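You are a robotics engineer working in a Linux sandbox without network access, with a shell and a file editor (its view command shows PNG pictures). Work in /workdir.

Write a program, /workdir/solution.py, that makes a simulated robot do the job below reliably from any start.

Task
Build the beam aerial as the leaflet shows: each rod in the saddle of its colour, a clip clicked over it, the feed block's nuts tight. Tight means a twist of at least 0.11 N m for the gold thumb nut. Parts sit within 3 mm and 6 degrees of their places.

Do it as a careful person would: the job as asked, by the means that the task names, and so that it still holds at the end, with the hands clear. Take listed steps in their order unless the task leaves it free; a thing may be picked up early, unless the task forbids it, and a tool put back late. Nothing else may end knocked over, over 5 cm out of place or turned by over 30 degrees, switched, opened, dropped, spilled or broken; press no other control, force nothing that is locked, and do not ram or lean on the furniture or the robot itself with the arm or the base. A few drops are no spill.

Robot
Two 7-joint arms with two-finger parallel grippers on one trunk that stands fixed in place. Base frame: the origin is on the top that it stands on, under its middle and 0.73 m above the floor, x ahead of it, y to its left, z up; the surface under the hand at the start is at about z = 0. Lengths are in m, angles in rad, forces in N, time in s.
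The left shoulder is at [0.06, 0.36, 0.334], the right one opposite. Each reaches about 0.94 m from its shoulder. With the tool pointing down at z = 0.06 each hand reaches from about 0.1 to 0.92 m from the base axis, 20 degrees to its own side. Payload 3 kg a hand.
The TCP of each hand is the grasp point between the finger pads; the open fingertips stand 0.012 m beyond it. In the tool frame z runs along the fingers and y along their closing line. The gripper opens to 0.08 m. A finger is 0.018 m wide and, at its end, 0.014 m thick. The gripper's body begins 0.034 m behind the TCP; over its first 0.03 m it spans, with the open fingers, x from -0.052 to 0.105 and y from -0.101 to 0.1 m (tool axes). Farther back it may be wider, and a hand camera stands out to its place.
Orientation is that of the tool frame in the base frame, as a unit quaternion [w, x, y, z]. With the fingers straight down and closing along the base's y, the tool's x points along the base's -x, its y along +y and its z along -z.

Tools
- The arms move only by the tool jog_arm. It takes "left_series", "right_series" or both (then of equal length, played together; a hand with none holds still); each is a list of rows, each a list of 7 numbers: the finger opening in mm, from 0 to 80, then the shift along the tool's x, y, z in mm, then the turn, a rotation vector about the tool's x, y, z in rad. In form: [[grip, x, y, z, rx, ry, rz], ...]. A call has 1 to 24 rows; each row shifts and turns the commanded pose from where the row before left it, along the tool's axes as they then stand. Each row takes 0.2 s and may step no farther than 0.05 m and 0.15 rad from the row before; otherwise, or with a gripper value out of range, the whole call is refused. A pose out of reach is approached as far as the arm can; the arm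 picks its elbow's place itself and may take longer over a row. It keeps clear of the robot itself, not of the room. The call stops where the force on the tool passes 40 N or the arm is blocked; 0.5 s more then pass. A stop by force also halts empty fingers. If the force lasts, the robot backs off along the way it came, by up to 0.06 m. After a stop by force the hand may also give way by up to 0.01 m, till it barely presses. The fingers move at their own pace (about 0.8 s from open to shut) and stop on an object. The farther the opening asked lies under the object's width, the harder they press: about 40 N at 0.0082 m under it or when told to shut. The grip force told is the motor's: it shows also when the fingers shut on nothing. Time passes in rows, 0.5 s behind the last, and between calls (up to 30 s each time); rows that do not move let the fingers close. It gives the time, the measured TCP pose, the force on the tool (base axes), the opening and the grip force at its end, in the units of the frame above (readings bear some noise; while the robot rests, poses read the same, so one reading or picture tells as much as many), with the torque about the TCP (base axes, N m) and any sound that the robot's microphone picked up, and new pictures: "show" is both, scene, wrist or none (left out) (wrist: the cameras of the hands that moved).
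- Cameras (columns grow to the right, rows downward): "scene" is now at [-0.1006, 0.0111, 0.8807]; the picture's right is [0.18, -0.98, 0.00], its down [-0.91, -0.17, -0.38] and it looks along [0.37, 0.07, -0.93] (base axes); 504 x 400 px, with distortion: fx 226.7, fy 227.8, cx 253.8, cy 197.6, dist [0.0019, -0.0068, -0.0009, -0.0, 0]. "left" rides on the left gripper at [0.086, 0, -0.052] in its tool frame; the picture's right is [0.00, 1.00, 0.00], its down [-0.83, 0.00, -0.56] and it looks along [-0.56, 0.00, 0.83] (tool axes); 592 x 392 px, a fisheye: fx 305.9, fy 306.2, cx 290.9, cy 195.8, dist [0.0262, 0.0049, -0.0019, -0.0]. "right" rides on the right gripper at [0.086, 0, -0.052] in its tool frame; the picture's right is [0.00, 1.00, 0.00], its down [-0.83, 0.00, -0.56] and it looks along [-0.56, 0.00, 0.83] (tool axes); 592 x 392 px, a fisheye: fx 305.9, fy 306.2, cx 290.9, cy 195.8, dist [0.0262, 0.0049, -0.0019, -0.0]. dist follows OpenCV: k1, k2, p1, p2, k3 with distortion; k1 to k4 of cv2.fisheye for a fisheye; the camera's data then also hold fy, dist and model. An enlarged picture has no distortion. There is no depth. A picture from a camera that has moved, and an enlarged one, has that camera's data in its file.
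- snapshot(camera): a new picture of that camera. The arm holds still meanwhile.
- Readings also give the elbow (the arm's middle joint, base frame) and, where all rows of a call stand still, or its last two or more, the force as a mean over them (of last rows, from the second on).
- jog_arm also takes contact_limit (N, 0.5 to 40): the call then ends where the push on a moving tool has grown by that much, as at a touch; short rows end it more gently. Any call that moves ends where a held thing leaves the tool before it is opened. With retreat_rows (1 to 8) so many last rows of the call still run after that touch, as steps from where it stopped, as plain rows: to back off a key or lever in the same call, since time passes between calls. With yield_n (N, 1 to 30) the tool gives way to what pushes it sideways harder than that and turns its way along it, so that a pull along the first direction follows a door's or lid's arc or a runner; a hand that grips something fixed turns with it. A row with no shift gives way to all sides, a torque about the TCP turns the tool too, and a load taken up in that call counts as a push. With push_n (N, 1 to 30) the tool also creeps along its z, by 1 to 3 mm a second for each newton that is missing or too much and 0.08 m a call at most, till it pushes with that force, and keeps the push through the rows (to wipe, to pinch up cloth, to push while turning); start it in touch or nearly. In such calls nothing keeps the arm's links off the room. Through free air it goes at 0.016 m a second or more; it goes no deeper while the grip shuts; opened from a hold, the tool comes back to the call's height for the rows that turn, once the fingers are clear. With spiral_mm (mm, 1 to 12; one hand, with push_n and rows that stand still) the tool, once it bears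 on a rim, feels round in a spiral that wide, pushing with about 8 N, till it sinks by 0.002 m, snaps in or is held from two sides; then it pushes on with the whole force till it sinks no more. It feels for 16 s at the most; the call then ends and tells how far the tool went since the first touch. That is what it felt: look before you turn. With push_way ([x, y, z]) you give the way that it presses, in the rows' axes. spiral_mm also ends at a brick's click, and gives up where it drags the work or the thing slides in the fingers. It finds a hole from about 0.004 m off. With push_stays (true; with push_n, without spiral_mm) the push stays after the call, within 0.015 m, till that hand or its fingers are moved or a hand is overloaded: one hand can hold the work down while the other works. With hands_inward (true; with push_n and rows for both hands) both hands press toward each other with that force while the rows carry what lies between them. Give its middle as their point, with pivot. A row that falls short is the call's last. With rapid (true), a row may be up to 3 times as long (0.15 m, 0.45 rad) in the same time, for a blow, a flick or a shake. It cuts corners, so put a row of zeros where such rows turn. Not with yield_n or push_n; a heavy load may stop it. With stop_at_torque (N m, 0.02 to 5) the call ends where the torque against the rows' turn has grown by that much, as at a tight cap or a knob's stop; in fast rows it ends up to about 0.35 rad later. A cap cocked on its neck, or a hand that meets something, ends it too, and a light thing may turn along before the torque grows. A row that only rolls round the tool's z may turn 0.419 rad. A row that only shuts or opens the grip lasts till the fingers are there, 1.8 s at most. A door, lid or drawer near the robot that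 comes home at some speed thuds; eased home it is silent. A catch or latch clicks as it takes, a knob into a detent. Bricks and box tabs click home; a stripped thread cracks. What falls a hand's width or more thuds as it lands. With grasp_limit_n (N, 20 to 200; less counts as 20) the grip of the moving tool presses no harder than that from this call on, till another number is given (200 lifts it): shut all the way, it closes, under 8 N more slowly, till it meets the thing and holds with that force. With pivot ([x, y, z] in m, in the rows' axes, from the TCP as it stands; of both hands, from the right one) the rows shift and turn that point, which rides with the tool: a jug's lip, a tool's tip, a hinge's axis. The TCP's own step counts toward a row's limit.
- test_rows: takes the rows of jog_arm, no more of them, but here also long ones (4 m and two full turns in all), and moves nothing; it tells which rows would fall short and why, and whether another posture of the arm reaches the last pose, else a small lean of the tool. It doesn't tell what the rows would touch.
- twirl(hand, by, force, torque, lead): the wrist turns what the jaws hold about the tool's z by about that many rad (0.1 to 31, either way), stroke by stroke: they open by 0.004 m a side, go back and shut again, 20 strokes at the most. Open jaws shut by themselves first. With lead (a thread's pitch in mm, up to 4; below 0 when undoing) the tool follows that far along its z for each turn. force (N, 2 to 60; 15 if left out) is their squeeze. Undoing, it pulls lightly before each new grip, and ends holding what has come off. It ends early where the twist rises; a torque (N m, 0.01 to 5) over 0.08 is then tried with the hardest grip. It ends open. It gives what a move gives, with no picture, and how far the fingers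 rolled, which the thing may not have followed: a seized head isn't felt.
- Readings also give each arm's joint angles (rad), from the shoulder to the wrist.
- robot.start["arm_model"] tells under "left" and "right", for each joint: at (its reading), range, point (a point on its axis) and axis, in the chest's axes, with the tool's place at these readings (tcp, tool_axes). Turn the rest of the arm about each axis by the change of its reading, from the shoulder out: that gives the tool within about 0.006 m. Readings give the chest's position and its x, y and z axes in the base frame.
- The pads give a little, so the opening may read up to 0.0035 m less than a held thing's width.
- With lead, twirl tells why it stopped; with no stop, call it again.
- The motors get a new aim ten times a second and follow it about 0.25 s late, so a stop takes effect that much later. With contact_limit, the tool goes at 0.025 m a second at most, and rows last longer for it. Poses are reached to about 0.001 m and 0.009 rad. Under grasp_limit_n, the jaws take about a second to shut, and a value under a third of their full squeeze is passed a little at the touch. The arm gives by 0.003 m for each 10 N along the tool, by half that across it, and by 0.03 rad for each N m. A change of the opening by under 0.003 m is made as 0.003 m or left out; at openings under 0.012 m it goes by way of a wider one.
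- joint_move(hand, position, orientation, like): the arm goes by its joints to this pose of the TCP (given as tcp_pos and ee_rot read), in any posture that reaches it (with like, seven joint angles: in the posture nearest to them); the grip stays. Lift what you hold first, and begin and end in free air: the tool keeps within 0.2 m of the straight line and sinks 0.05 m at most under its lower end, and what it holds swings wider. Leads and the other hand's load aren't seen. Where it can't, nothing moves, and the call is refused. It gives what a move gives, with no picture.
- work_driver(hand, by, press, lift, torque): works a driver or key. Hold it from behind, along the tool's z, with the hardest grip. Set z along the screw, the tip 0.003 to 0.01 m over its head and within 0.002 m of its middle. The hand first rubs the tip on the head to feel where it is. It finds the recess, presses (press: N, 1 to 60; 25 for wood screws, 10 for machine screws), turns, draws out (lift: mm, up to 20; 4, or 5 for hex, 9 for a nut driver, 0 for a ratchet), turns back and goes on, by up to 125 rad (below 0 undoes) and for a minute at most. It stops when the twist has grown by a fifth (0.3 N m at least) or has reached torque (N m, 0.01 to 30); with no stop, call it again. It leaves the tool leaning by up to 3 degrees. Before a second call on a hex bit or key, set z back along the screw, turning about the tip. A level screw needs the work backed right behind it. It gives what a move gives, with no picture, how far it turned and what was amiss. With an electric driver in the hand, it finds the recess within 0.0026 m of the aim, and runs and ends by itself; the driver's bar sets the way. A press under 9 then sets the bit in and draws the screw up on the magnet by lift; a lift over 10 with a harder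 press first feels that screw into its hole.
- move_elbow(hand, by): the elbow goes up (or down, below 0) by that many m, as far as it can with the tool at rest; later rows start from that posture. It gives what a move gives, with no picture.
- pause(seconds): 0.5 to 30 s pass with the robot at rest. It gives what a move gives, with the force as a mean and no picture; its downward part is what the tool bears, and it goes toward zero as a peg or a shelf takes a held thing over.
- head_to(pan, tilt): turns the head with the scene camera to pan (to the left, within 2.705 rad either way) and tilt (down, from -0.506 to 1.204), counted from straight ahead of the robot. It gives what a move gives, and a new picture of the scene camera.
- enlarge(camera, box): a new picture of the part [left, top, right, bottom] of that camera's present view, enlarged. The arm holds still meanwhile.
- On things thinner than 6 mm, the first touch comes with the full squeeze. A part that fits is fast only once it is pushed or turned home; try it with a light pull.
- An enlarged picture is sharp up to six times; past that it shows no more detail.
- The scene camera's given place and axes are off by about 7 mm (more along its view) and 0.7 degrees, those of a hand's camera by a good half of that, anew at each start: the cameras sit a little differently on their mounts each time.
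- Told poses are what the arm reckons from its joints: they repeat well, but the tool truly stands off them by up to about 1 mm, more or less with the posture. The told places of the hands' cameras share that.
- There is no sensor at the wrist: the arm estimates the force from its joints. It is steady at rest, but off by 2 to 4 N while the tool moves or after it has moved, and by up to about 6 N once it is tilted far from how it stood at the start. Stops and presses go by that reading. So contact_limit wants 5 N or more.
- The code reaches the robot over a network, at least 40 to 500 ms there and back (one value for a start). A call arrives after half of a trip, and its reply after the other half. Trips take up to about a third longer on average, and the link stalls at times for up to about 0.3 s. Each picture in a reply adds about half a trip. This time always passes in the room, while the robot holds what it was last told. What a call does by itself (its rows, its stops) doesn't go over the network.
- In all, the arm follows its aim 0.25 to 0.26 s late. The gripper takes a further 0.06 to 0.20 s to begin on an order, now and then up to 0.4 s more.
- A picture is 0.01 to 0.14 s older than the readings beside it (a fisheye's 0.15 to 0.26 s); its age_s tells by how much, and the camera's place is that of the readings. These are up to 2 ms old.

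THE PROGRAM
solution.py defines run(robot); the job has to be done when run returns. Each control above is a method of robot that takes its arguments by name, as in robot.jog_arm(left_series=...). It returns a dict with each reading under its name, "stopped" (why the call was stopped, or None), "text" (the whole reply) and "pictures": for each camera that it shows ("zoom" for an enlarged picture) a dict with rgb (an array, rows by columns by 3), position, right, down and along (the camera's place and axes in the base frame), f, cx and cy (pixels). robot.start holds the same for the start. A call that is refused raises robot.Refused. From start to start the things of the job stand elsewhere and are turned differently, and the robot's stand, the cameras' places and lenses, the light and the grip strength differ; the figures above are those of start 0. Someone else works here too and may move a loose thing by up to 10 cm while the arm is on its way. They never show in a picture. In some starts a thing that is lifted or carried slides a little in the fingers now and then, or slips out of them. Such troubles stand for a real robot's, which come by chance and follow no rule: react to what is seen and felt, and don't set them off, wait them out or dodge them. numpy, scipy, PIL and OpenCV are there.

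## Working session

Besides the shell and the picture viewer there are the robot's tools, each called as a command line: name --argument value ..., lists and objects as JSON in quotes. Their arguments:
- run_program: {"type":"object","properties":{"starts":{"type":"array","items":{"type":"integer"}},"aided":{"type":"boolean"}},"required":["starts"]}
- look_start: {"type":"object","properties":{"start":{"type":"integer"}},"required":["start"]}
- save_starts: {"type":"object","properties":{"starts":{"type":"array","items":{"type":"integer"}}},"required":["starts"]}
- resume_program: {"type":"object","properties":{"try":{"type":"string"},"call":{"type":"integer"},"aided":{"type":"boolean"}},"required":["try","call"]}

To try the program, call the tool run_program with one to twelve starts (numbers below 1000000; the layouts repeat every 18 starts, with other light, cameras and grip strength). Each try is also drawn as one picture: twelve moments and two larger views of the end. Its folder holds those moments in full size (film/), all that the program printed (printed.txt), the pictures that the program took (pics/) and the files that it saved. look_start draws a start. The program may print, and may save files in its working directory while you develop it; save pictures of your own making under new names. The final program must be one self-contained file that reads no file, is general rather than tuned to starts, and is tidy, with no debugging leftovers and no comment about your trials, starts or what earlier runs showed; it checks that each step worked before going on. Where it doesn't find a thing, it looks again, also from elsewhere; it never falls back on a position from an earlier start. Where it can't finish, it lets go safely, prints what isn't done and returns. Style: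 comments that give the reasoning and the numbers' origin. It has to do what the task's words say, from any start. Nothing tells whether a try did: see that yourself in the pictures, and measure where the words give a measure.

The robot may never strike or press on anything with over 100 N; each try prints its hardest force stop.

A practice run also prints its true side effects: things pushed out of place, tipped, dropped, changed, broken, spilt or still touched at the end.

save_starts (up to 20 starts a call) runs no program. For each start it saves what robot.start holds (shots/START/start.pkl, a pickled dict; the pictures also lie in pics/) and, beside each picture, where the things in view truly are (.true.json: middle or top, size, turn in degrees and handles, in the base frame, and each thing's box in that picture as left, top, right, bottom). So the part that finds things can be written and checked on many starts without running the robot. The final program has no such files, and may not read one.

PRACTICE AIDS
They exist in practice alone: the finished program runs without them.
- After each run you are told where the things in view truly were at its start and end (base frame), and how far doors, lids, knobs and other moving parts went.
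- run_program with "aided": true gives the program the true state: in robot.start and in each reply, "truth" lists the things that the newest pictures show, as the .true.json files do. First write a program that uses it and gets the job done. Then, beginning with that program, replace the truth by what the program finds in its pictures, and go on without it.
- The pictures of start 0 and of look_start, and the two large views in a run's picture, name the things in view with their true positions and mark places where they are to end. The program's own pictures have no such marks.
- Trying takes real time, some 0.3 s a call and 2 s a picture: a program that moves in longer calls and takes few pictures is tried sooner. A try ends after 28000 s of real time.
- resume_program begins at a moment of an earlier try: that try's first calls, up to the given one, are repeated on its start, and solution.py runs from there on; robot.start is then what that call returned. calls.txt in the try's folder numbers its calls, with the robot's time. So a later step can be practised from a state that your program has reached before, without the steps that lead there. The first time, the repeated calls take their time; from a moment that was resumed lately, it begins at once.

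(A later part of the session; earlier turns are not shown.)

run_program --starts '[9006,9007,9008,9009,9010,9011,9012,9013,9014,9015]'

```text
start 9006: the program ran to its end; ended at 1396 s after 581 calls; force stops 0; side effects: none; picture: runs/049_start9006/film.png
truly, at the start (base frame, m): red aerial rod middle [0.412, 0.315, 0.007], turned 76.0 degrees; orange aerial rod middle [0.404, -0.483, 0.007], turned 81.0 degrees; yellow aerial rod middle [0.373, -0.289, 0.007], turned -30.0 degrees; green aerial rod middle [0.487, 0.252, 0.007], turned -84.0 degrees; blue aerial rod middle [0.271, -0.057, 0.007], turned 88.0 degrees; purple aerial rod middle [0.098, 0.097, 0.007], turned -71.0 degrees; black feed block middle [0.36, 0.041, 0.007], turned -121.0 degrees; white saddle clip middle [0.132, 0.252, 0.008], turned -36.0 degrees; white saddle clip middle [0.231, 0.221, 0.008], turned -18.0 degrees; white saddle clip middle [0.301, 0.246, 0.008], turned 166.0 degrees; white saddle clip middle [0.193, -0.224, 0.008], turned -123.0 degrees; white saddle clip middle [0.126, 0.022, 0.008], turned -109.0 degrees; white saddle clip middle [0.169, -0.097, 0.008], turned -174.0 degrees; gold thumb nut middle [0.386, -0.098, 0.007], turned 168.0 degrees; gold thumb nut middle [0.435, -0.139, 0.007], turned -9.0 degrees; aerial leaflet middle [0.586, -0.04, 0.133], turned -87.0 degrees
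truly, at the end (base frame, m): red aerial rod middle [0.33, 0.186, 0.061], turned 90.0 degrees; orange aerial rod middle [0.33, 0.025, 0.061], turned 90.0 degrees; yellow aerial rod middle [0.33, -0.042, 0.061], turned 90.0 degrees; green aerial rod middle [0.33, -0.108, 0.061], turned -90.0 degrees; blue aerial rod middle [0.33, -0.176, 0.061], turned 90.0 degrees; purple aerial rod middle [0.33, -0.243, 0.061], turned -90.0 degrees; black feed block middle [0.33, 0.106, 0.059], turned -90.0 degrees; white saddle clip middle [0.33, 0.025, 0.062], turned 90.0 degrees; white saddle clip middle [0.33, -0.176, 0.062], turned 90.0 degrees; white saddle clip middle [0.33, -0.243, 0.062], turned 90.0 degrees; white saddle clip middle [0.33, 0.185, 0.062], turned -90.0 degrees; white saddle clip middle [0.33, -0.109, 0.062], turned 90.0 degrees; white saddle clip middle [0.33, -0.042, 0.062], turned -90.0 degrees; gold thumb nut middle [0.33, 0.127, 0.072], turned 144.0 degrees; gold thumb nut middle [0.33, 0.083, 0.072], turned -4.0 degrees
orange rod: the jaws didn't shut on the part as they should
orange rod: the orange part isn't where it was seen
The aerial is built.

start 9007: the program ran to its end; ended at 6900 s after 2582 calls; force stops 1, the hardest at 40 N; side effects: none; picture: runs/049_start9007/film.png
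truly, at the start (base frame, m): red aerial rod middle [0.214, 0.17, 0.007], turned 134.0 degrees; orange aerial rod middle [0.422, -0.475, 0.007], turned -42.0 degrees; yellow aerial rod middle [0.638, -0.348, 0.007], turned 63.0 degrees; green aerial rod middle [0.126, 0.241, 0.007], turned 135.0 degrees; blue aerial rod middle [0.218, -0.342, 0.007], turned 47.0 degrees; purple aerial rod middle [0.126, -0.024, 0.007], turned 111.0 degrees; black feed block middle [0.274, -0.089, 0.007], turned -130.0 degrees; white saddle clip middle [0.18, -0.184, 0.008], turned -29.0 degrees; white saddle clip middle [0.425, -0.074, 0.008], turned 68.0 degrees; white saddle clip middle [0.345, -0.011, 0.008], turned 158.0 degrees; white saddle clip middle [0.391, -0.264, 0.008], turned -149.0 degrees; white saddle clip middle [0.288, -0.271, 0.008], turned -93.0 degrees; white saddle clip middle [0.746, -0.203, 0.008], turned -160.0 degrees; gold thumb nut middle [0.574, -0.226, 0.007], turned 122.0 degrees; gold thumb nut middle [0.458, -0.037, 0.007], turned -35.0 degrees; aerial leaflet middle [0.563, 0.077, 0.133], turned -40.0 degrees
truly, at the end (base frame, m): red aerial rod middle [0.244, 0.011, 0.061], turned 135.0 degrees; orange aerial rod middle [0.358, -0.102, 0.061], turned -45.0 degrees; yellow aerial rod middle [0.404, -0.15, 0.061], turned 135.0 degrees; green aerial rod middle [0.086, 0.273, 0.007], turned -55.0 degrees; blue aerial rod middle [0.536, -0.639, 0.007], turned 98.0 degrees; purple aerial rod middle [0.2, 0.169, 0.007], turned -14.0 degrees; black feed block middle [0.3, -0.046, 0.059], turned -45.0 degrees; white saddle clip middle [0.18, -0.184, 0.008], turned -29.0 degrees; white saddle clip middle [0.538, -0.384, 0.008], turned 37.0 degrees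; white saddle clip middle [0.687, -0.317, 0.008], turned -172.0 degrees; white saddle clip middle [0.242, 0.126, 0.008], turned -148.0 degrees; white saddle clip middle [0.288, -0.271, 0.008], turned -93.0 degrees; white saddle clip middle [0.746, -0.203, 0.008], turned -160.0 degrees; gold thumb nut middle [0.316, -0.062, 0.072], turned 115.0 degrees; gold thumb nut middle [0.285, -0.03, 0.072], turned -43.0 degrees
green rod: the jaws didn't shut on the part as they should
green rod: the part slipped out of the fingers
green rod: the part slipped out of the fingers
green rod: the jaws didn't shut on the part as they should
green rod: the purple part isn't where it was seen
Stopped: the green rod can't be built in
Not done: green rod, blue rod, purple rod, clip on the red rod, clip on the orange rod, clip on the yellow rod, clip on the green rod, clip on the blue rod, clip on the purple rod

start 9008: the program ran to its end; ended at 1509 s after 695 calls; force stops 0; side effects: none; picture: runs/049_start9008/film.png
truly, at the start (base frame, m): red aerial rod middle [0.534, 0.202, 0.007], turned 27.0 degrees; orange aerial rod middle [0.223, -0.511, 0.007], turned 138.0 degrees; yellow aerial rod middle [0.455, -0.2, 0.007], turned -19.0 degrees; green aerial rod middle [0.321, 0.17, 0.007], turned 80.0 degrees; blue aerial rod middle [0.328, -0.395, 0.007], turned 7.0 degrees; purple aerial rod middle [0.2, -0.059, 0.007], turned -29.0 degrees; black feed block middle [0.473, 0.042, 0.007], turned -111.0 degrees; white saddle clip middle [0.299, 0.09, 0.008], turned 68.0 degrees; white saddle clip middle [0.077, -0.234, 0.008], turned -66.0 degrees; white saddle clip middle [0.189, 0.058, 0.008], turned -55.0 degrees; white saddle clip middle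 [0.229, -0.174, 0.008], turned 4.0 degrees; white saddle clip middle [0.148, -0.268, 0.008], turned -6.0 degrees; white saddle clip middle [0.345, -0.119, 0.008], turned -135.0 degrees; gold thumb nut middle [0.505, -0.355, 0.007], turned 67.0 degrees; aerial leaflet middle [0.677, -0.13, 0.133], turned -90.0 degrees; masking tape middle [0.68, 0.37, 0.013], turned -90.0 degrees
truly, at the end (base frame, m): red aerial rod middle [0.38, 0.085, 0.061], turned 90.0 degrees; orange aerial rod middle [0.38, -0.075, 0.061], turned 90.0 degrees; yellow aerial rod middle [0.38, -0.142, 0.061], turned 90.0 degrees; green aerial rod middle [0.38, -0.209, 0.061], turned 90.0 degrees; blue aerial rod middle [0.38, -0.275, 0.061], turned 90.0 degrees; purple aerial rod middle [0.381, -0.343, 0.061], turned -90.0 degrees; black feed block middle [0.38, 0.005, 0.059], turned -90.0 degrees; white saddle clip middle [0.38, -0.075, 0.062], turned 90.0 degrees; white saddle clip middle [0.38, -0.276, 0.062], turned 90.0 degrees; white saddle clip middle [0.38, -0.343, 0.062], turned -90.0 degrees; white saddle clip middle [0.38, -0.142, 0.062], turned -90.0 degrees; white saddle clip middle [0.38, -0.209, 0.062], turned -90.0 degrees; white saddle clip middle [0.38, 0.085, 0.062], turned -90.0 degrees; gold thumb nut middle [0.38, -0.017, 0.072], turned 145.0 degrees; gold thumb nut middle [0.38, 0.027, 0.072], turned 44.0 degrees
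red rod: the part doesn't go into its seat
purple rod: the jaws didn't shut on the part as they should
purple rod: the purple part isn't where it was seen
purple rod: the jaws didn't shut on the part as they should
purple rod: the purple part isn't where it was seen
clip on the green rod: the part slipped out of the fingers
clip on the blue rod: the part slipped out of the fingers
The aerial is built.

start 9009: the program ran to its end; ended at 1367 s after 623 calls; force stops 0; side effects: none; picture: runs/049_start9009/film.png
truly, at the start (base frame, m): red aerial rod middle [0.267, 0.2, 0.007], turned -14.0 degrees; orange aerial rod middle [0.3, -0.425, 0.007], turned 22.0 degrees; yellow aerial rod middle [0.398, -0.405, 0.007], turned -1.0 degrees; green aerial rod middle [0.492, 0.228, 0.007], turned 99.0 degrees; blue aerial rod middle [0.314, 0.011, 0.007], turned -112.0 degrees; purple aerial rod middle [0.342, 0.407, 0.007], turned 100.0 degrees; black feed block middle [0.469, -0.211, 0.007], turned 48.0 degrees; white saddle clip middle [0.404, 0.282, 0.008], turned 140.0 degrees; white saddle clip middle [0.302, -0.095, 0.008], turned -14.0 degrees; white saddle clip middle [0.46, 0.097, 0.008], turned -89.0 degrees; white saddle clip middle [0.18, 0.16, 0.008], turned -116.0 degrees; white saddle clip middle [0.513, 0.097, 0.008], turned -111.0 degrees; gold thumb nut middle [0.351, -0.093, 0.007], turned -138.0 degrees; aerial leaflet middle [0.667, -0.022, 0.133], turned -90.0 degrees; masking tape middle [0.68, 0.52, 0.013], turned -90.0 degrees; tape measure middle [0.69, -0.46, 0.033], turned -120.0 degrees
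truly, at the end (base frame, m): red aerial rod middle [0.38, 0.235, 0.061], turned 90.0 degrees; orange aerial rod middle [0.38, 0.075, 0.061], turned -90.0 degrees; yellow aerial rod middle [0.38, 0.008, 0.061], turned 90.0 degrees; green aerial rod middle [0.38, -0.059, 0.061], turned 89.0 degrees; blue aerial rod middle [0.38, -0.126, 0.061], turned -90.0 degrees; purple aerial rod middle [0.38, -0.193, 0.061], turned 90.0 degrees; black feed block middle [0.38, 0.156, 0.059], turned -90.0 degrees; white saddle clip middle [0.38, 0.235, 0.062], turned -90.0 degrees; white saddle clip middle [0.38, 0.075, 0.062], turned 90.0 degrees; white saddle clip middle [0.38, 0.008, 0.062], turned 90.0 degrees; white saddle clip middle [0.38, -0.193, 0.062], turned -90.0 degrees; white saddle clip middle [0.38, -0.059, 0.062], turned -90.0 degrees; white saddle clip middle [0.38, -0.126, 0.062], turned -90.0 degrees
orange rod: the part slipped out of the fingers
clip on the purple rod: the jaws didn't shut on the part as they should
clip on the purple rod: the clip part isn't where it was seen
The aerial is built.

start 9010: the program ran to its end; ended at 1494 s after 584 calls; force stops 0; side effects: none; picture: runs/049_start9010/film.png
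truly, at the start (base frame, m): red aerial rod middle [0.477, 0.09, 0.007], turned 165.0 degrees; orange aerial rod middle [0.475, -0.469, 0.007], turned -3.0 degrees; yellow aerial rod middle [0.152, -0.207, 0.007], turned -72.0 degrees; green aerial rod middle [0.153, 0.118, 0.007], turned -37.0 degrees; blue aerial rod middle [0.288, -0.457, 0.007], turned 135.0 degrees; purple aerial rod middle [0.439, 0.339, 0.007], turned 160.0 degrees; black feed block middle [0.354, -0.095, 0.007], turned -135.0 degrees; white saddle clip middle [0.537, 0.016, 0.008], turned -82.0 degrees; white saddle clip middle [0.227, -0.045, 0.008], turned 0.0 degrees; white saddle clip middle [0.441, -0.261, 0.008], turned -2.0 degrees; white saddle clip middle [0.245, -0.271, 0.008], turned -143.0 degrees; white saddle clip middle [0.348, 0.07, 0.008], turned -83.0 degrees; gold thumb nut middle [0.485, -0.14, 0.007], turned -89.0 degrees; gold thumb nut middle [0.297, 0.124, 0.007], turned -60.0 degrees; aerial leaflet middle [0.677, -0.03, 0.133], turned -90.0 degrees; masking tape middle [0.68, 0.47, 0.013], turned -90.0 degrees
truly, at the end (base frame, m): red aerial rod middle [0.38, 0.185, 0.061], turned -90.0 degrees; orange aerial rod middle [0.38, 0.025, 0.061], turned 90.0 degrees; yellow aerial rod middle [0.38, -0.042, 0.061], turned -90.0 degrees; green aerial rod middle [0.38, -0.109, 0.061], turned -90.0 degrees; blue aerial rod middle [0.38, -0.175, 0.061], turned -90.0 degrees; purple aerial rod middle [0.38, -0.243, 0.061], turned 90.0 degrees; black feed block middle [0.38, 0.106, 0.059], turned -90.0 degrees; white saddle clip middle [0.38, 0.025, 0.062], turned -90.0 degrees; white saddle clip middle [0.38, -0.243, 0.062], turned -89.0 degrees; white saddle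 clip middle [0.38, -0.109, 0.062], turned 90.0 degrees; white saddle clip middle [0.38, -0.042, 0.062], turned 90.0 degrees; white saddle clip middle [0.38, -0.176, 0.062], turned 90.0 degrees; white saddle clip middle [0.38, 0.185, 0.062], turned -90.0 degrees; gold thumb nut middle [0.38, 0.127, 0.072], turned -50.0 degrees; gold thumb nut middle [0.38, 0.083, 0.072], turned -62.0 degrees
feed block: the jaws didn't shut on the part as they should
feed block: the jaws didn't shut on the part as they should
feed block: the part slipped out of the fingers
red rod: the part slipped out of the fingers
The aerial is built.

start 9011: the program ran to its end; ended at 1555 s after 588 calls; force stops 0; side effects: none; picture: runs/049_start9011/film.png
truly, at the start (base frame, m): red aerial rod middle [0.184, -0.029, 0.007], turned -6.0 degrees; orange aerial rod middle [0.54, -0.583, 0.007], turned -54.0 degrees; yellow aerial rod middle [0.156, -0.564, 0.007], turned -18.0 degrees; green aerial rod middle [0.427, 0.231, 0.007], turned -144.0 degrees; blue aerial rod middle [0.272, -0.4, 0.007], turned 43.0 degrees; purple aerial rod middle [0.487, -0.005, 0.007], turned 118.0 degrees; black feed block middle [0.474, -0.214, 0.007], turned -151.0 degrees; white saddle clip middle [0.248, -0.21, 0.008], turned 44.0 degrees; white saddle clip middle [0.282, -0.154, 0.008], turned 58.0 degrees; white saddle clip middle [0.35, -0.141, 0.008], turned 83.0 degrees; white saddle clip middle [0.284, -0.254, 0.008], turned 8.0 degrees; white saddle clip middle [0.345, -0.565, 0.008], turned -172.0 degrees; white saddle clip middle [0.262, -0.298, 0.008], turned -28.0 degrees; gold thumb nut middle [0.389, -0.496, 0.007], turned 167.0 degrees; gold thumb nut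 middle [0.479, -0.353, 0.007], turned 87.0 degrees; aerial leaflet middle [0.678, -0.197, 0.133], turned -90.0 degrees
truly, at the end (base frame, m): red aerial rod middle [0.38, 0.035, 0.061], turned -90.0 degrees; orange aerial rod middle [0.38, -0.125, 0.061], turned 90.0 degrees; yellow aerial rod middle [0.38, -0.192, 0.061], turned 90.0 degrees; green aerial rod middle [0.38, -0.259, 0.061], turned 90.0 degrees; blue aerial rod middle [0.38, -0.326, 0.061], turned 90.0 degrees; purple aerial rod middle [0.38, -0.393, 0.061], turned 90.0 degrees; black feed block middle [0.38, -0.045, 0.059], turned 90.0 degrees; white saddle clip middle [0.38, -0.125, 0.062], turned 90.0 degrees; white saddle clip middle [0.38, -0.259, 0.062], turned -90.0 degrees; white saddle clip middle [0.38, -0.393, 0.062], turned 90.0 degrees; white saddle clip middle [0.38, 0.035, 0.062], turned 90.0 degrees; white saddle clip middle [0.38, -0.192, 0.062], turned -90.0 degrees; white saddle clip middle [0.38, -0.326, 0.062], turned -90.0 degrees; gold thumb nut middle [0.38, -0.023, 0.072], turned 62.0 degrees
feed block: the jaws didn't shut on the part as they should
feed block: the clip part isn't where it was seen
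The aerial is built.

start 9012: the program ran to its end; ended at 1330 s after 597 calls; force stops 1, the hardest at 40 N; side effects: none; picture: runs/049_start9012/film.png
truly, at the start (base frame, m): red aerial rod middle [0.141, 0.133, 0.007], turned 152.0 degrees; orange aerial rod middle [0.248, -0.447, 0.007], turned -14.0 degrees; yellow aerial rod middle [0.226, -0.007, 0.007], turned 4.0 degrees; green aerial rod middle [0.363, 0.297, 0.007], turned 90.0 degrees; blue aerial rod middle [0.453, -0.363, 0.007], turned 45.0 degrees; purple aerial rod middle [0.333, 0.217, 0.007], turned -110.0 degrees; black feed block middle [0.405, 0.053, 0.007], turned 151.0 degrees; white saddle clip middle [0.435, -0.085, 0.008], turned -8.0 degrees; white saddle clip middle [0.143, -0.111, 0.008], turned -177.0 degrees; white saddle clip middle [0.235, -0.21, 0.008], turned -122.0 degrees; white saddle clip middle [0.383, -0.1, 0.008], turned 154.0 degrees; white saddle clip middle [0.241, -0.131, 0.008], turned 110.0 degrees; white saddle clip middle [0.239, -0.297, 0.008], turned 177.0 degrees; gold thumb nut middle [0.147, 0.0, 0.007], turned -56.0 degrees; gold thumb nut middle [0.457, -0.276, 0.007], turned 109.0 degrees; aerial leaflet middle [0.616, 0.008, 0.133], turned -91.0 degrees
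truly, at the end (base frame, m): red aerial rod middle [0.33, 0.185, 0.061], turned 90.0 degrees; orange aerial rod middle [0.33, 0.025, 0.061], turned 90.0 degrees; yellow aerial rod middle [0.33, -0.042, 0.061], turned 90.0 degrees; green aerial rod middle [0.33, -0.109, 0.061], turned 90.0 degrees; blue aerial rod middle [0.33, -0.176, 0.061], turned 90.0 degrees; purple aerial rod middle [0.33, -0.243, 0.061], turned -90.0 degrees; black feed block middle [0.33, 0.104, 0.059], turned 90.0 degrees; white saddle clip middle [0.33, -0.176, 0.062], turned 90.0 degrees; white saddle clip middle [0.33, -0.243, 0.062], turned 90.0 degrees; white saddle clip middle [0.33, 0.185, 0.062], turned -90.0 degrees; white saddle clip middle [0.33, -0.042, 0.062], turned 90.0 degrees; white saddle clip middle [0.33, -0.109, 0.062], turned 90.0 degrees; white saddle clip middle [0.33, 0.025, 0.062], turned -90.0 degrees; gold thumb nut middle [0.33, 0.083, 0.072], turned -110.0 degrees; gold thumb nut middle [0.33, 0.127, 0.072], turned 89.0 degrees
The aerial is built.

start 9013: the program ran to its end; ended at 1406 s after 539 calls; force stops 0; side effects: none; picture: runs/049_start9013/film.png
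truly, at the start (base frame, m): red aerial rod middle [0.537, 0.372, 0.007], turned -140.0 degrees; orange aerial rod middle [0.144, -0.111, 0.007], turned 40.0 degrees; yellow aerial rod middle [0.22, -0.215, 0.007], turned 154.0 degrees; green aerial rod middle [0.512, 0.522, 0.007], turned -131.0 degrees; blue aerial rod middle [0.022, 0.156, 0.007], turned -37.0 degrees; purple aerial rod middle [0.536, 0.153, 0.007], turned -164.0 degrees; black feed block middle [0.337, -0.022, 0.007], turned -44.0 degrees; white saddle clip middle [0.675, 0.376, 0.008], turned -35.0 degrees; white saddle clip middle [0.31, 0.177, 0.008], turned 63.0 degrees; white saddle clip middle [0.446, 0.147, 0.008], turned -44.0 degrees; white saddle clip middle [0.359, 0.201, 0.008], turned -120.0 degrees; white saddle clip middle [0.039, -0.136, 0.008], turned 3.0 degrees; white saddle clip middle [0.242, -0.101, 0.008], turned 145.0 degrees; gold thumb nut middle [0.165, 0.233, 0.007], turned 13.0 degrees; gold thumb nut middle [0.453, -0.034, 0.007], turned -30.0 degrees; aerial leaflet middle [0.563, -0.111, 0.133], turned -135.0 degrees
truly, at the end (base frame, m): red aerial rod middle [0.506, 0.251, 0.061], turned -135.0 degrees; orange aerial rod middle [0.392, 0.138, 0.061], turned -135.0 degrees; yellow aerial rod middle [0.346, 0.09, 0.061], turned -134.0 degrees; green aerial rod middle [0.298, 0.043, 0.061], turned -135.0 degrees; blue aerial rod middle [0.25, -0.004, 0.061], turned -135.0 degrees; purple aerial rod middle [0.203, -0.051, 0.061], turned -135.0 degrees; black feed block middle [0.45, 0.194, 0.059], turned 45.0 degrees; white saddle clip middle [0.298, 0.043, 0.062], turned -135.0 degrees; white saddle clip middle [0.392, 0.138, 0.062], turned 44.0 degrees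; white saddle clip middle [0.345, 0.09, 0.062], turned -134.0 degrees; white saddle clip middle [0.506, 0.251, 0.062], turned -135.0 degrees; white saddle clip middle [0.203, -0.052, 0.062], turned -135.0 degrees; white saddle clip middle [0.25, -0.004, 0.062], turned 45.0 degrees; gold thumb nut middle [0.433, 0.179, 0.072], turned -39.0 degrees; gold thumb nut middle [0.465, 0.21, 0.072], turned -74.0 degrees
red rod: the jaws didn't shut on the part as they should
red rod: the red part isn't where it was seen
blue rod: no way for the right arm
The aerial is built.

start 9014: the program ran to its end; ended at 1256 s after 561 calls; force stops 0; side effects: none; picture: runs/049_start9014/film.png
truly, at the start (base frame, m): red aerial rod middle [0.365, 0.233, 0.007], turned -87.0 degrees; orange aerial rod middle [0.257, -0.454, 0.007], turned 84.0 degrees; yellow aerial rod middle [0.533, -0.449, 0.007], turned 61.0 degrees; green aerial rod middle [0.354, 0.381, 0.007], turned -21.0 degrees; blue aerial rod middle [0.26, -0.113, 0.007], turned 39.0 degrees; purple aerial rod middle [0.248, 0.118, 0.007], turned 36.0 degrees; black feed block middle [0.45, 0.101, 0.007], turned -150.0 degrees; white saddle clip middle [0.481, -0.116, 0.008], turned -105.0 degrees; white saddle clip middle [0.335, 0.177, 0.008], turned -60.0 degrees; white saddle clip middle [0.188, -0.262, 0.008], turned 161.0 degrees; white saddle clip middle [0.195, -0.314, 0.008], turned 153.0 degrees; white saddle clip middle [0.341, -0.053, 0.008], turned 9.0 degrees; white saddle clip middle [0.3, -0.236, 0.008], turned -179.0 degrees; gold thumb nut middle [0.443, -0.336, 0.007], turned -119.0 degrees; gold thumb nut middle [0.513, -0.198, 0.007], turned -150.0 degrees; aerial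 leaflet middle [0.646, -0.056, 0.133], turned -92.0 degrees
truly, at the end (base frame, m): red aerial rod middle [0.38, 0.135, 0.061], turned -90.0 degrees; orange aerial rod middle [0.38, -0.025, 0.061], turned -90.0 degrees; yellow aerial rod middle [0.38, -0.092, 0.061], turned 90.0 degrees; green aerial rod middle [0.38, -0.159, 0.061], turned -90.0 degrees; blue aerial rod middle [0.38, -0.226, 0.061], turned 90.0 degrees; purple aerial rod middle [0.38, -0.293, 0.061], turned -90.0 degrees; black feed block middle [0.38, 0.055, 0.059], turned -90.0 degrees; white saddle clip middle [0.38, -0.226, 0.062], turned 90.0 degrees; white saddle clip middle [0.38, -0.293, 0.062], turned 90.0 degrees; white saddle clip middle [0.38, -0.025, 0.062], turned 90.0 degrees; white saddle clip middle [0.38, -0.092, 0.062], turned -90.0 degrees; white saddle clip middle [0.38, 0.135, 0.062], turned 90.0 degrees; white saddle clip middle [0.38, -0.159, 0.062], turned 90.0 degrees; gold thumb nut middle [0.38, 0.033, 0.072], turned -45.0 degrees; gold thumb nut middle [0.38, 0.077, 0.072], turned 163.0 degrees
thumb nut 1: the jaws didn't shut on the part as they should
thumb nut 1: the nut part isn't where it was seen
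The aerial is built.

start 9015: the program ran to its end; ended at 1275 s after 545 calls; force stops 0; side effects: none; picture: runs/049_start9015/film.png
truly, at the start (base frame, m): red aerial rod middle [0.415, 0.122, 0.007], turned 1.0 degrees; orange aerial rod middle [0.317, -0.367, 0.007], turned -180.0 degrees; yellow aerial rod middle [0.441, -0.276, 0.007], turned -179.0 degrees; green aerial rod middle [0.351, 0.357, 0.007], turned 130.0 degrees; blue aerial rod middle [0.245, -0.642, 0.007], turned 37.0 degrees; purple aerial rod middle [0.317, 0.146, 0.007], turned -71.0 degrees; black feed block middle [0.46, -0.096, 0.007], turned 26.0 degrees; white saddle clip middle [0.333, -0.198, 0.008], turned 177.0 degrees; white saddle clip middle [0.13, 0.012, 0.008], turned 29.0 degrees; white saddle clip middle [0.494, 0.049, 0.008], turned -116.0 degrees; white saddle clip middle [0.359, -0.479, 0.008], turned 106.0 degrees; white saddle clip middle [0.297, -0.054, 0.008], turned 109.0 degrees; white saddle clip middle [0.265, -0.423, 0.008], turned 25.0 degrees; gold thumb nut middle [0.513, -0.48, 0.007], turned 12.0 degrees; gold thumb nut middle [0.592, -0.573, 0.007], turned 31.0 degrees; aerial leaflet middle [0.677, -0.18, 0.133], turned -90.0 degrees
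truly, at the end (base frame, m): red aerial rod middle [0.38, 0.035, 0.061], turned -90.0 degrees; orange aerial rod middle [0.38, -0.125, 0.061], turned -90.0 degrees; yellow aerial rod middle [0.38, -0.192, 0.061], turned -90.0 degrees; green aerial rod middle [0.38, -0.259, 0.061], turned 90.0 degrees; blue aerial rod middle [0.38, -0.326, 0.061], turned 90.0 degrees; purple aerial rod middle [0.38, -0.393, 0.061], turned -90.0 degrees; black feed block middle [0.38, -0.045, 0.059], turned -90.0 degrees; white saddle clip middle [0.38, -0.259, 0.062], turned -90.0 degrees; white saddle clip middle [0.38, -0.393, 0.062], turned 90.0 degrees; white saddle clip middle [0.38, -0.125, 0.062], turned 90.0 degrees; white saddle clip middle [0.38, -0.326, 0.062], turned -90.0 degrees; white saddle clip middle [0.38, 0.035, 0.062], turned 90.0 degrees; white saddle clip middle [0.38, -0.192, 0.062], turned 90.0 degrees
feed block: the part slipped out of the fingers
clip on the orange rod: the part slipped out of the fingers
clip on the blue rod: the part slipped out of the fingers
The aerial is built.
```

```bash
cd /workdir; cmp solution.py tmp/final_047.py && cmp solution.py runs/049_start9007/solution.py && echo same; python3 - <<'E'
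import cv2,numpy as np,glob
rows=[]
for s in (9009,9011,9015):
    z=sorted(glob.glob(f'runs/049_start{s}/pics/*_zoom.png'),key=lambda p:int(p.split('/')[-1].split('_')[0]))[-8:]
    r=[]
    for k in (2,4):
        im=cv2.imread(z[k])
        h=im.shape[0]; im=im[int(h*.42):]
        im=cv2.resize(im,None,fx=720/im.shape[1],fy=720/im.shape[1],interpolation=cv2.INTER_CUBIC)
        cv2.putText(im,str(s),(5,20),0,0.6,(0,255,255),2); r.append(im)
    rows.append(np.hstack(r))
cv2.imwrite('tmp/e3.png',np.vstack(rows))
E
for r in 046 047 049; do echo $r slips $(cat runs/${r}_*/printed.txt | grep -c slipped) in $(grep -l slipped runs/${r}_*/printed.txt | wc -l) tries, missed grasps $(cat runs/${r}_*/printed.txt | grep -c "jaws didn't"); done
```

```text
same
046 slips 8 in 5 tries, missed grasps 4
047 slips 9 in 4 tries, missed grasps 7
049 slips 10 in 5 tries, missed grasps 11
```

View /workdir/tmp/e3.png

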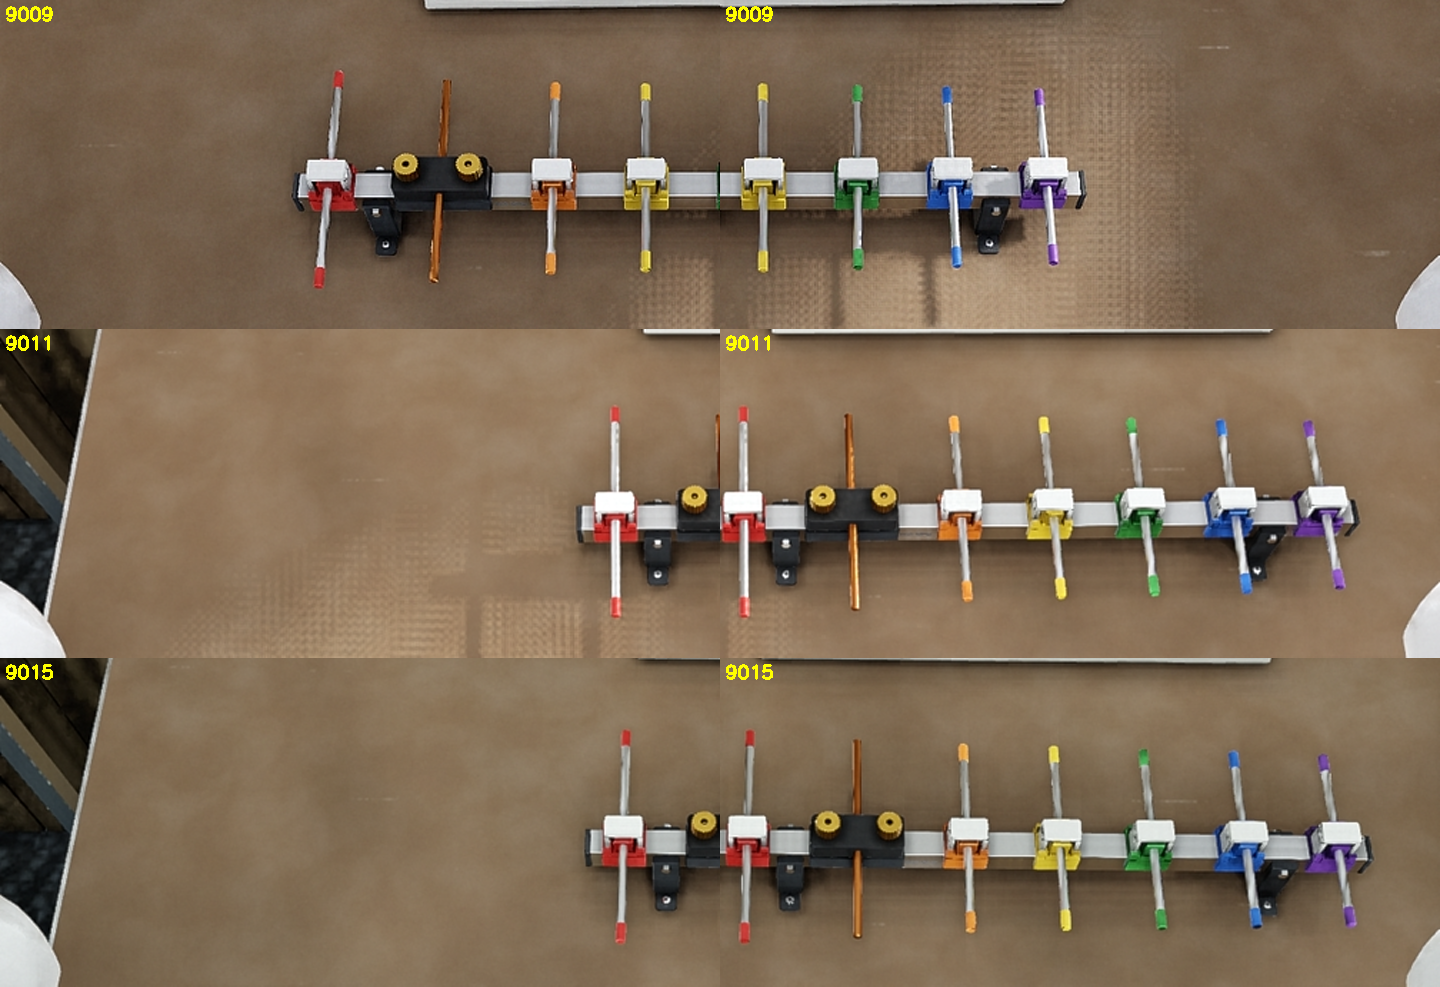

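View /workdir/runs/049_start9007/film.png

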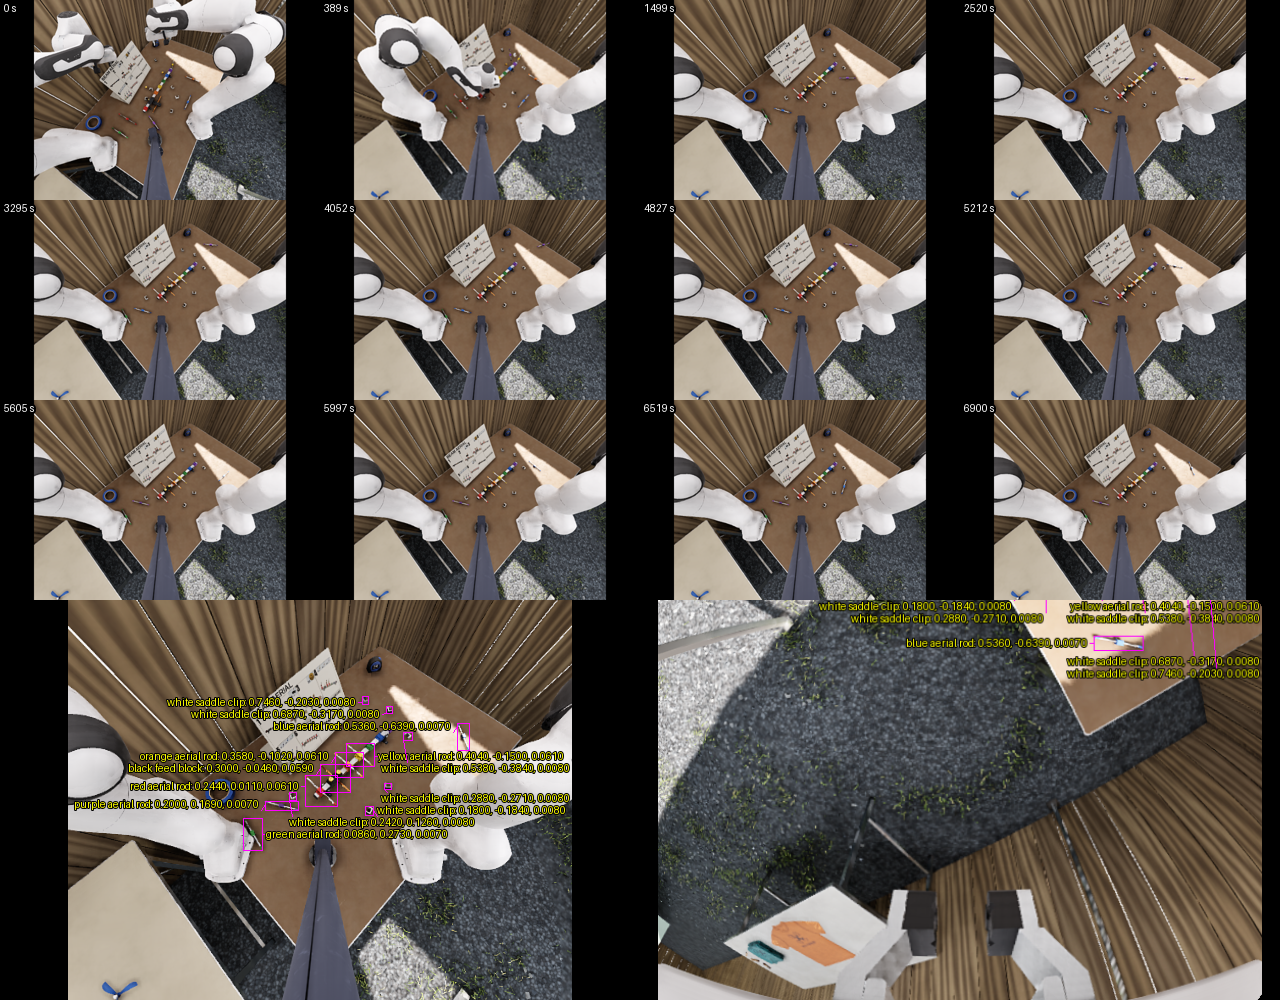

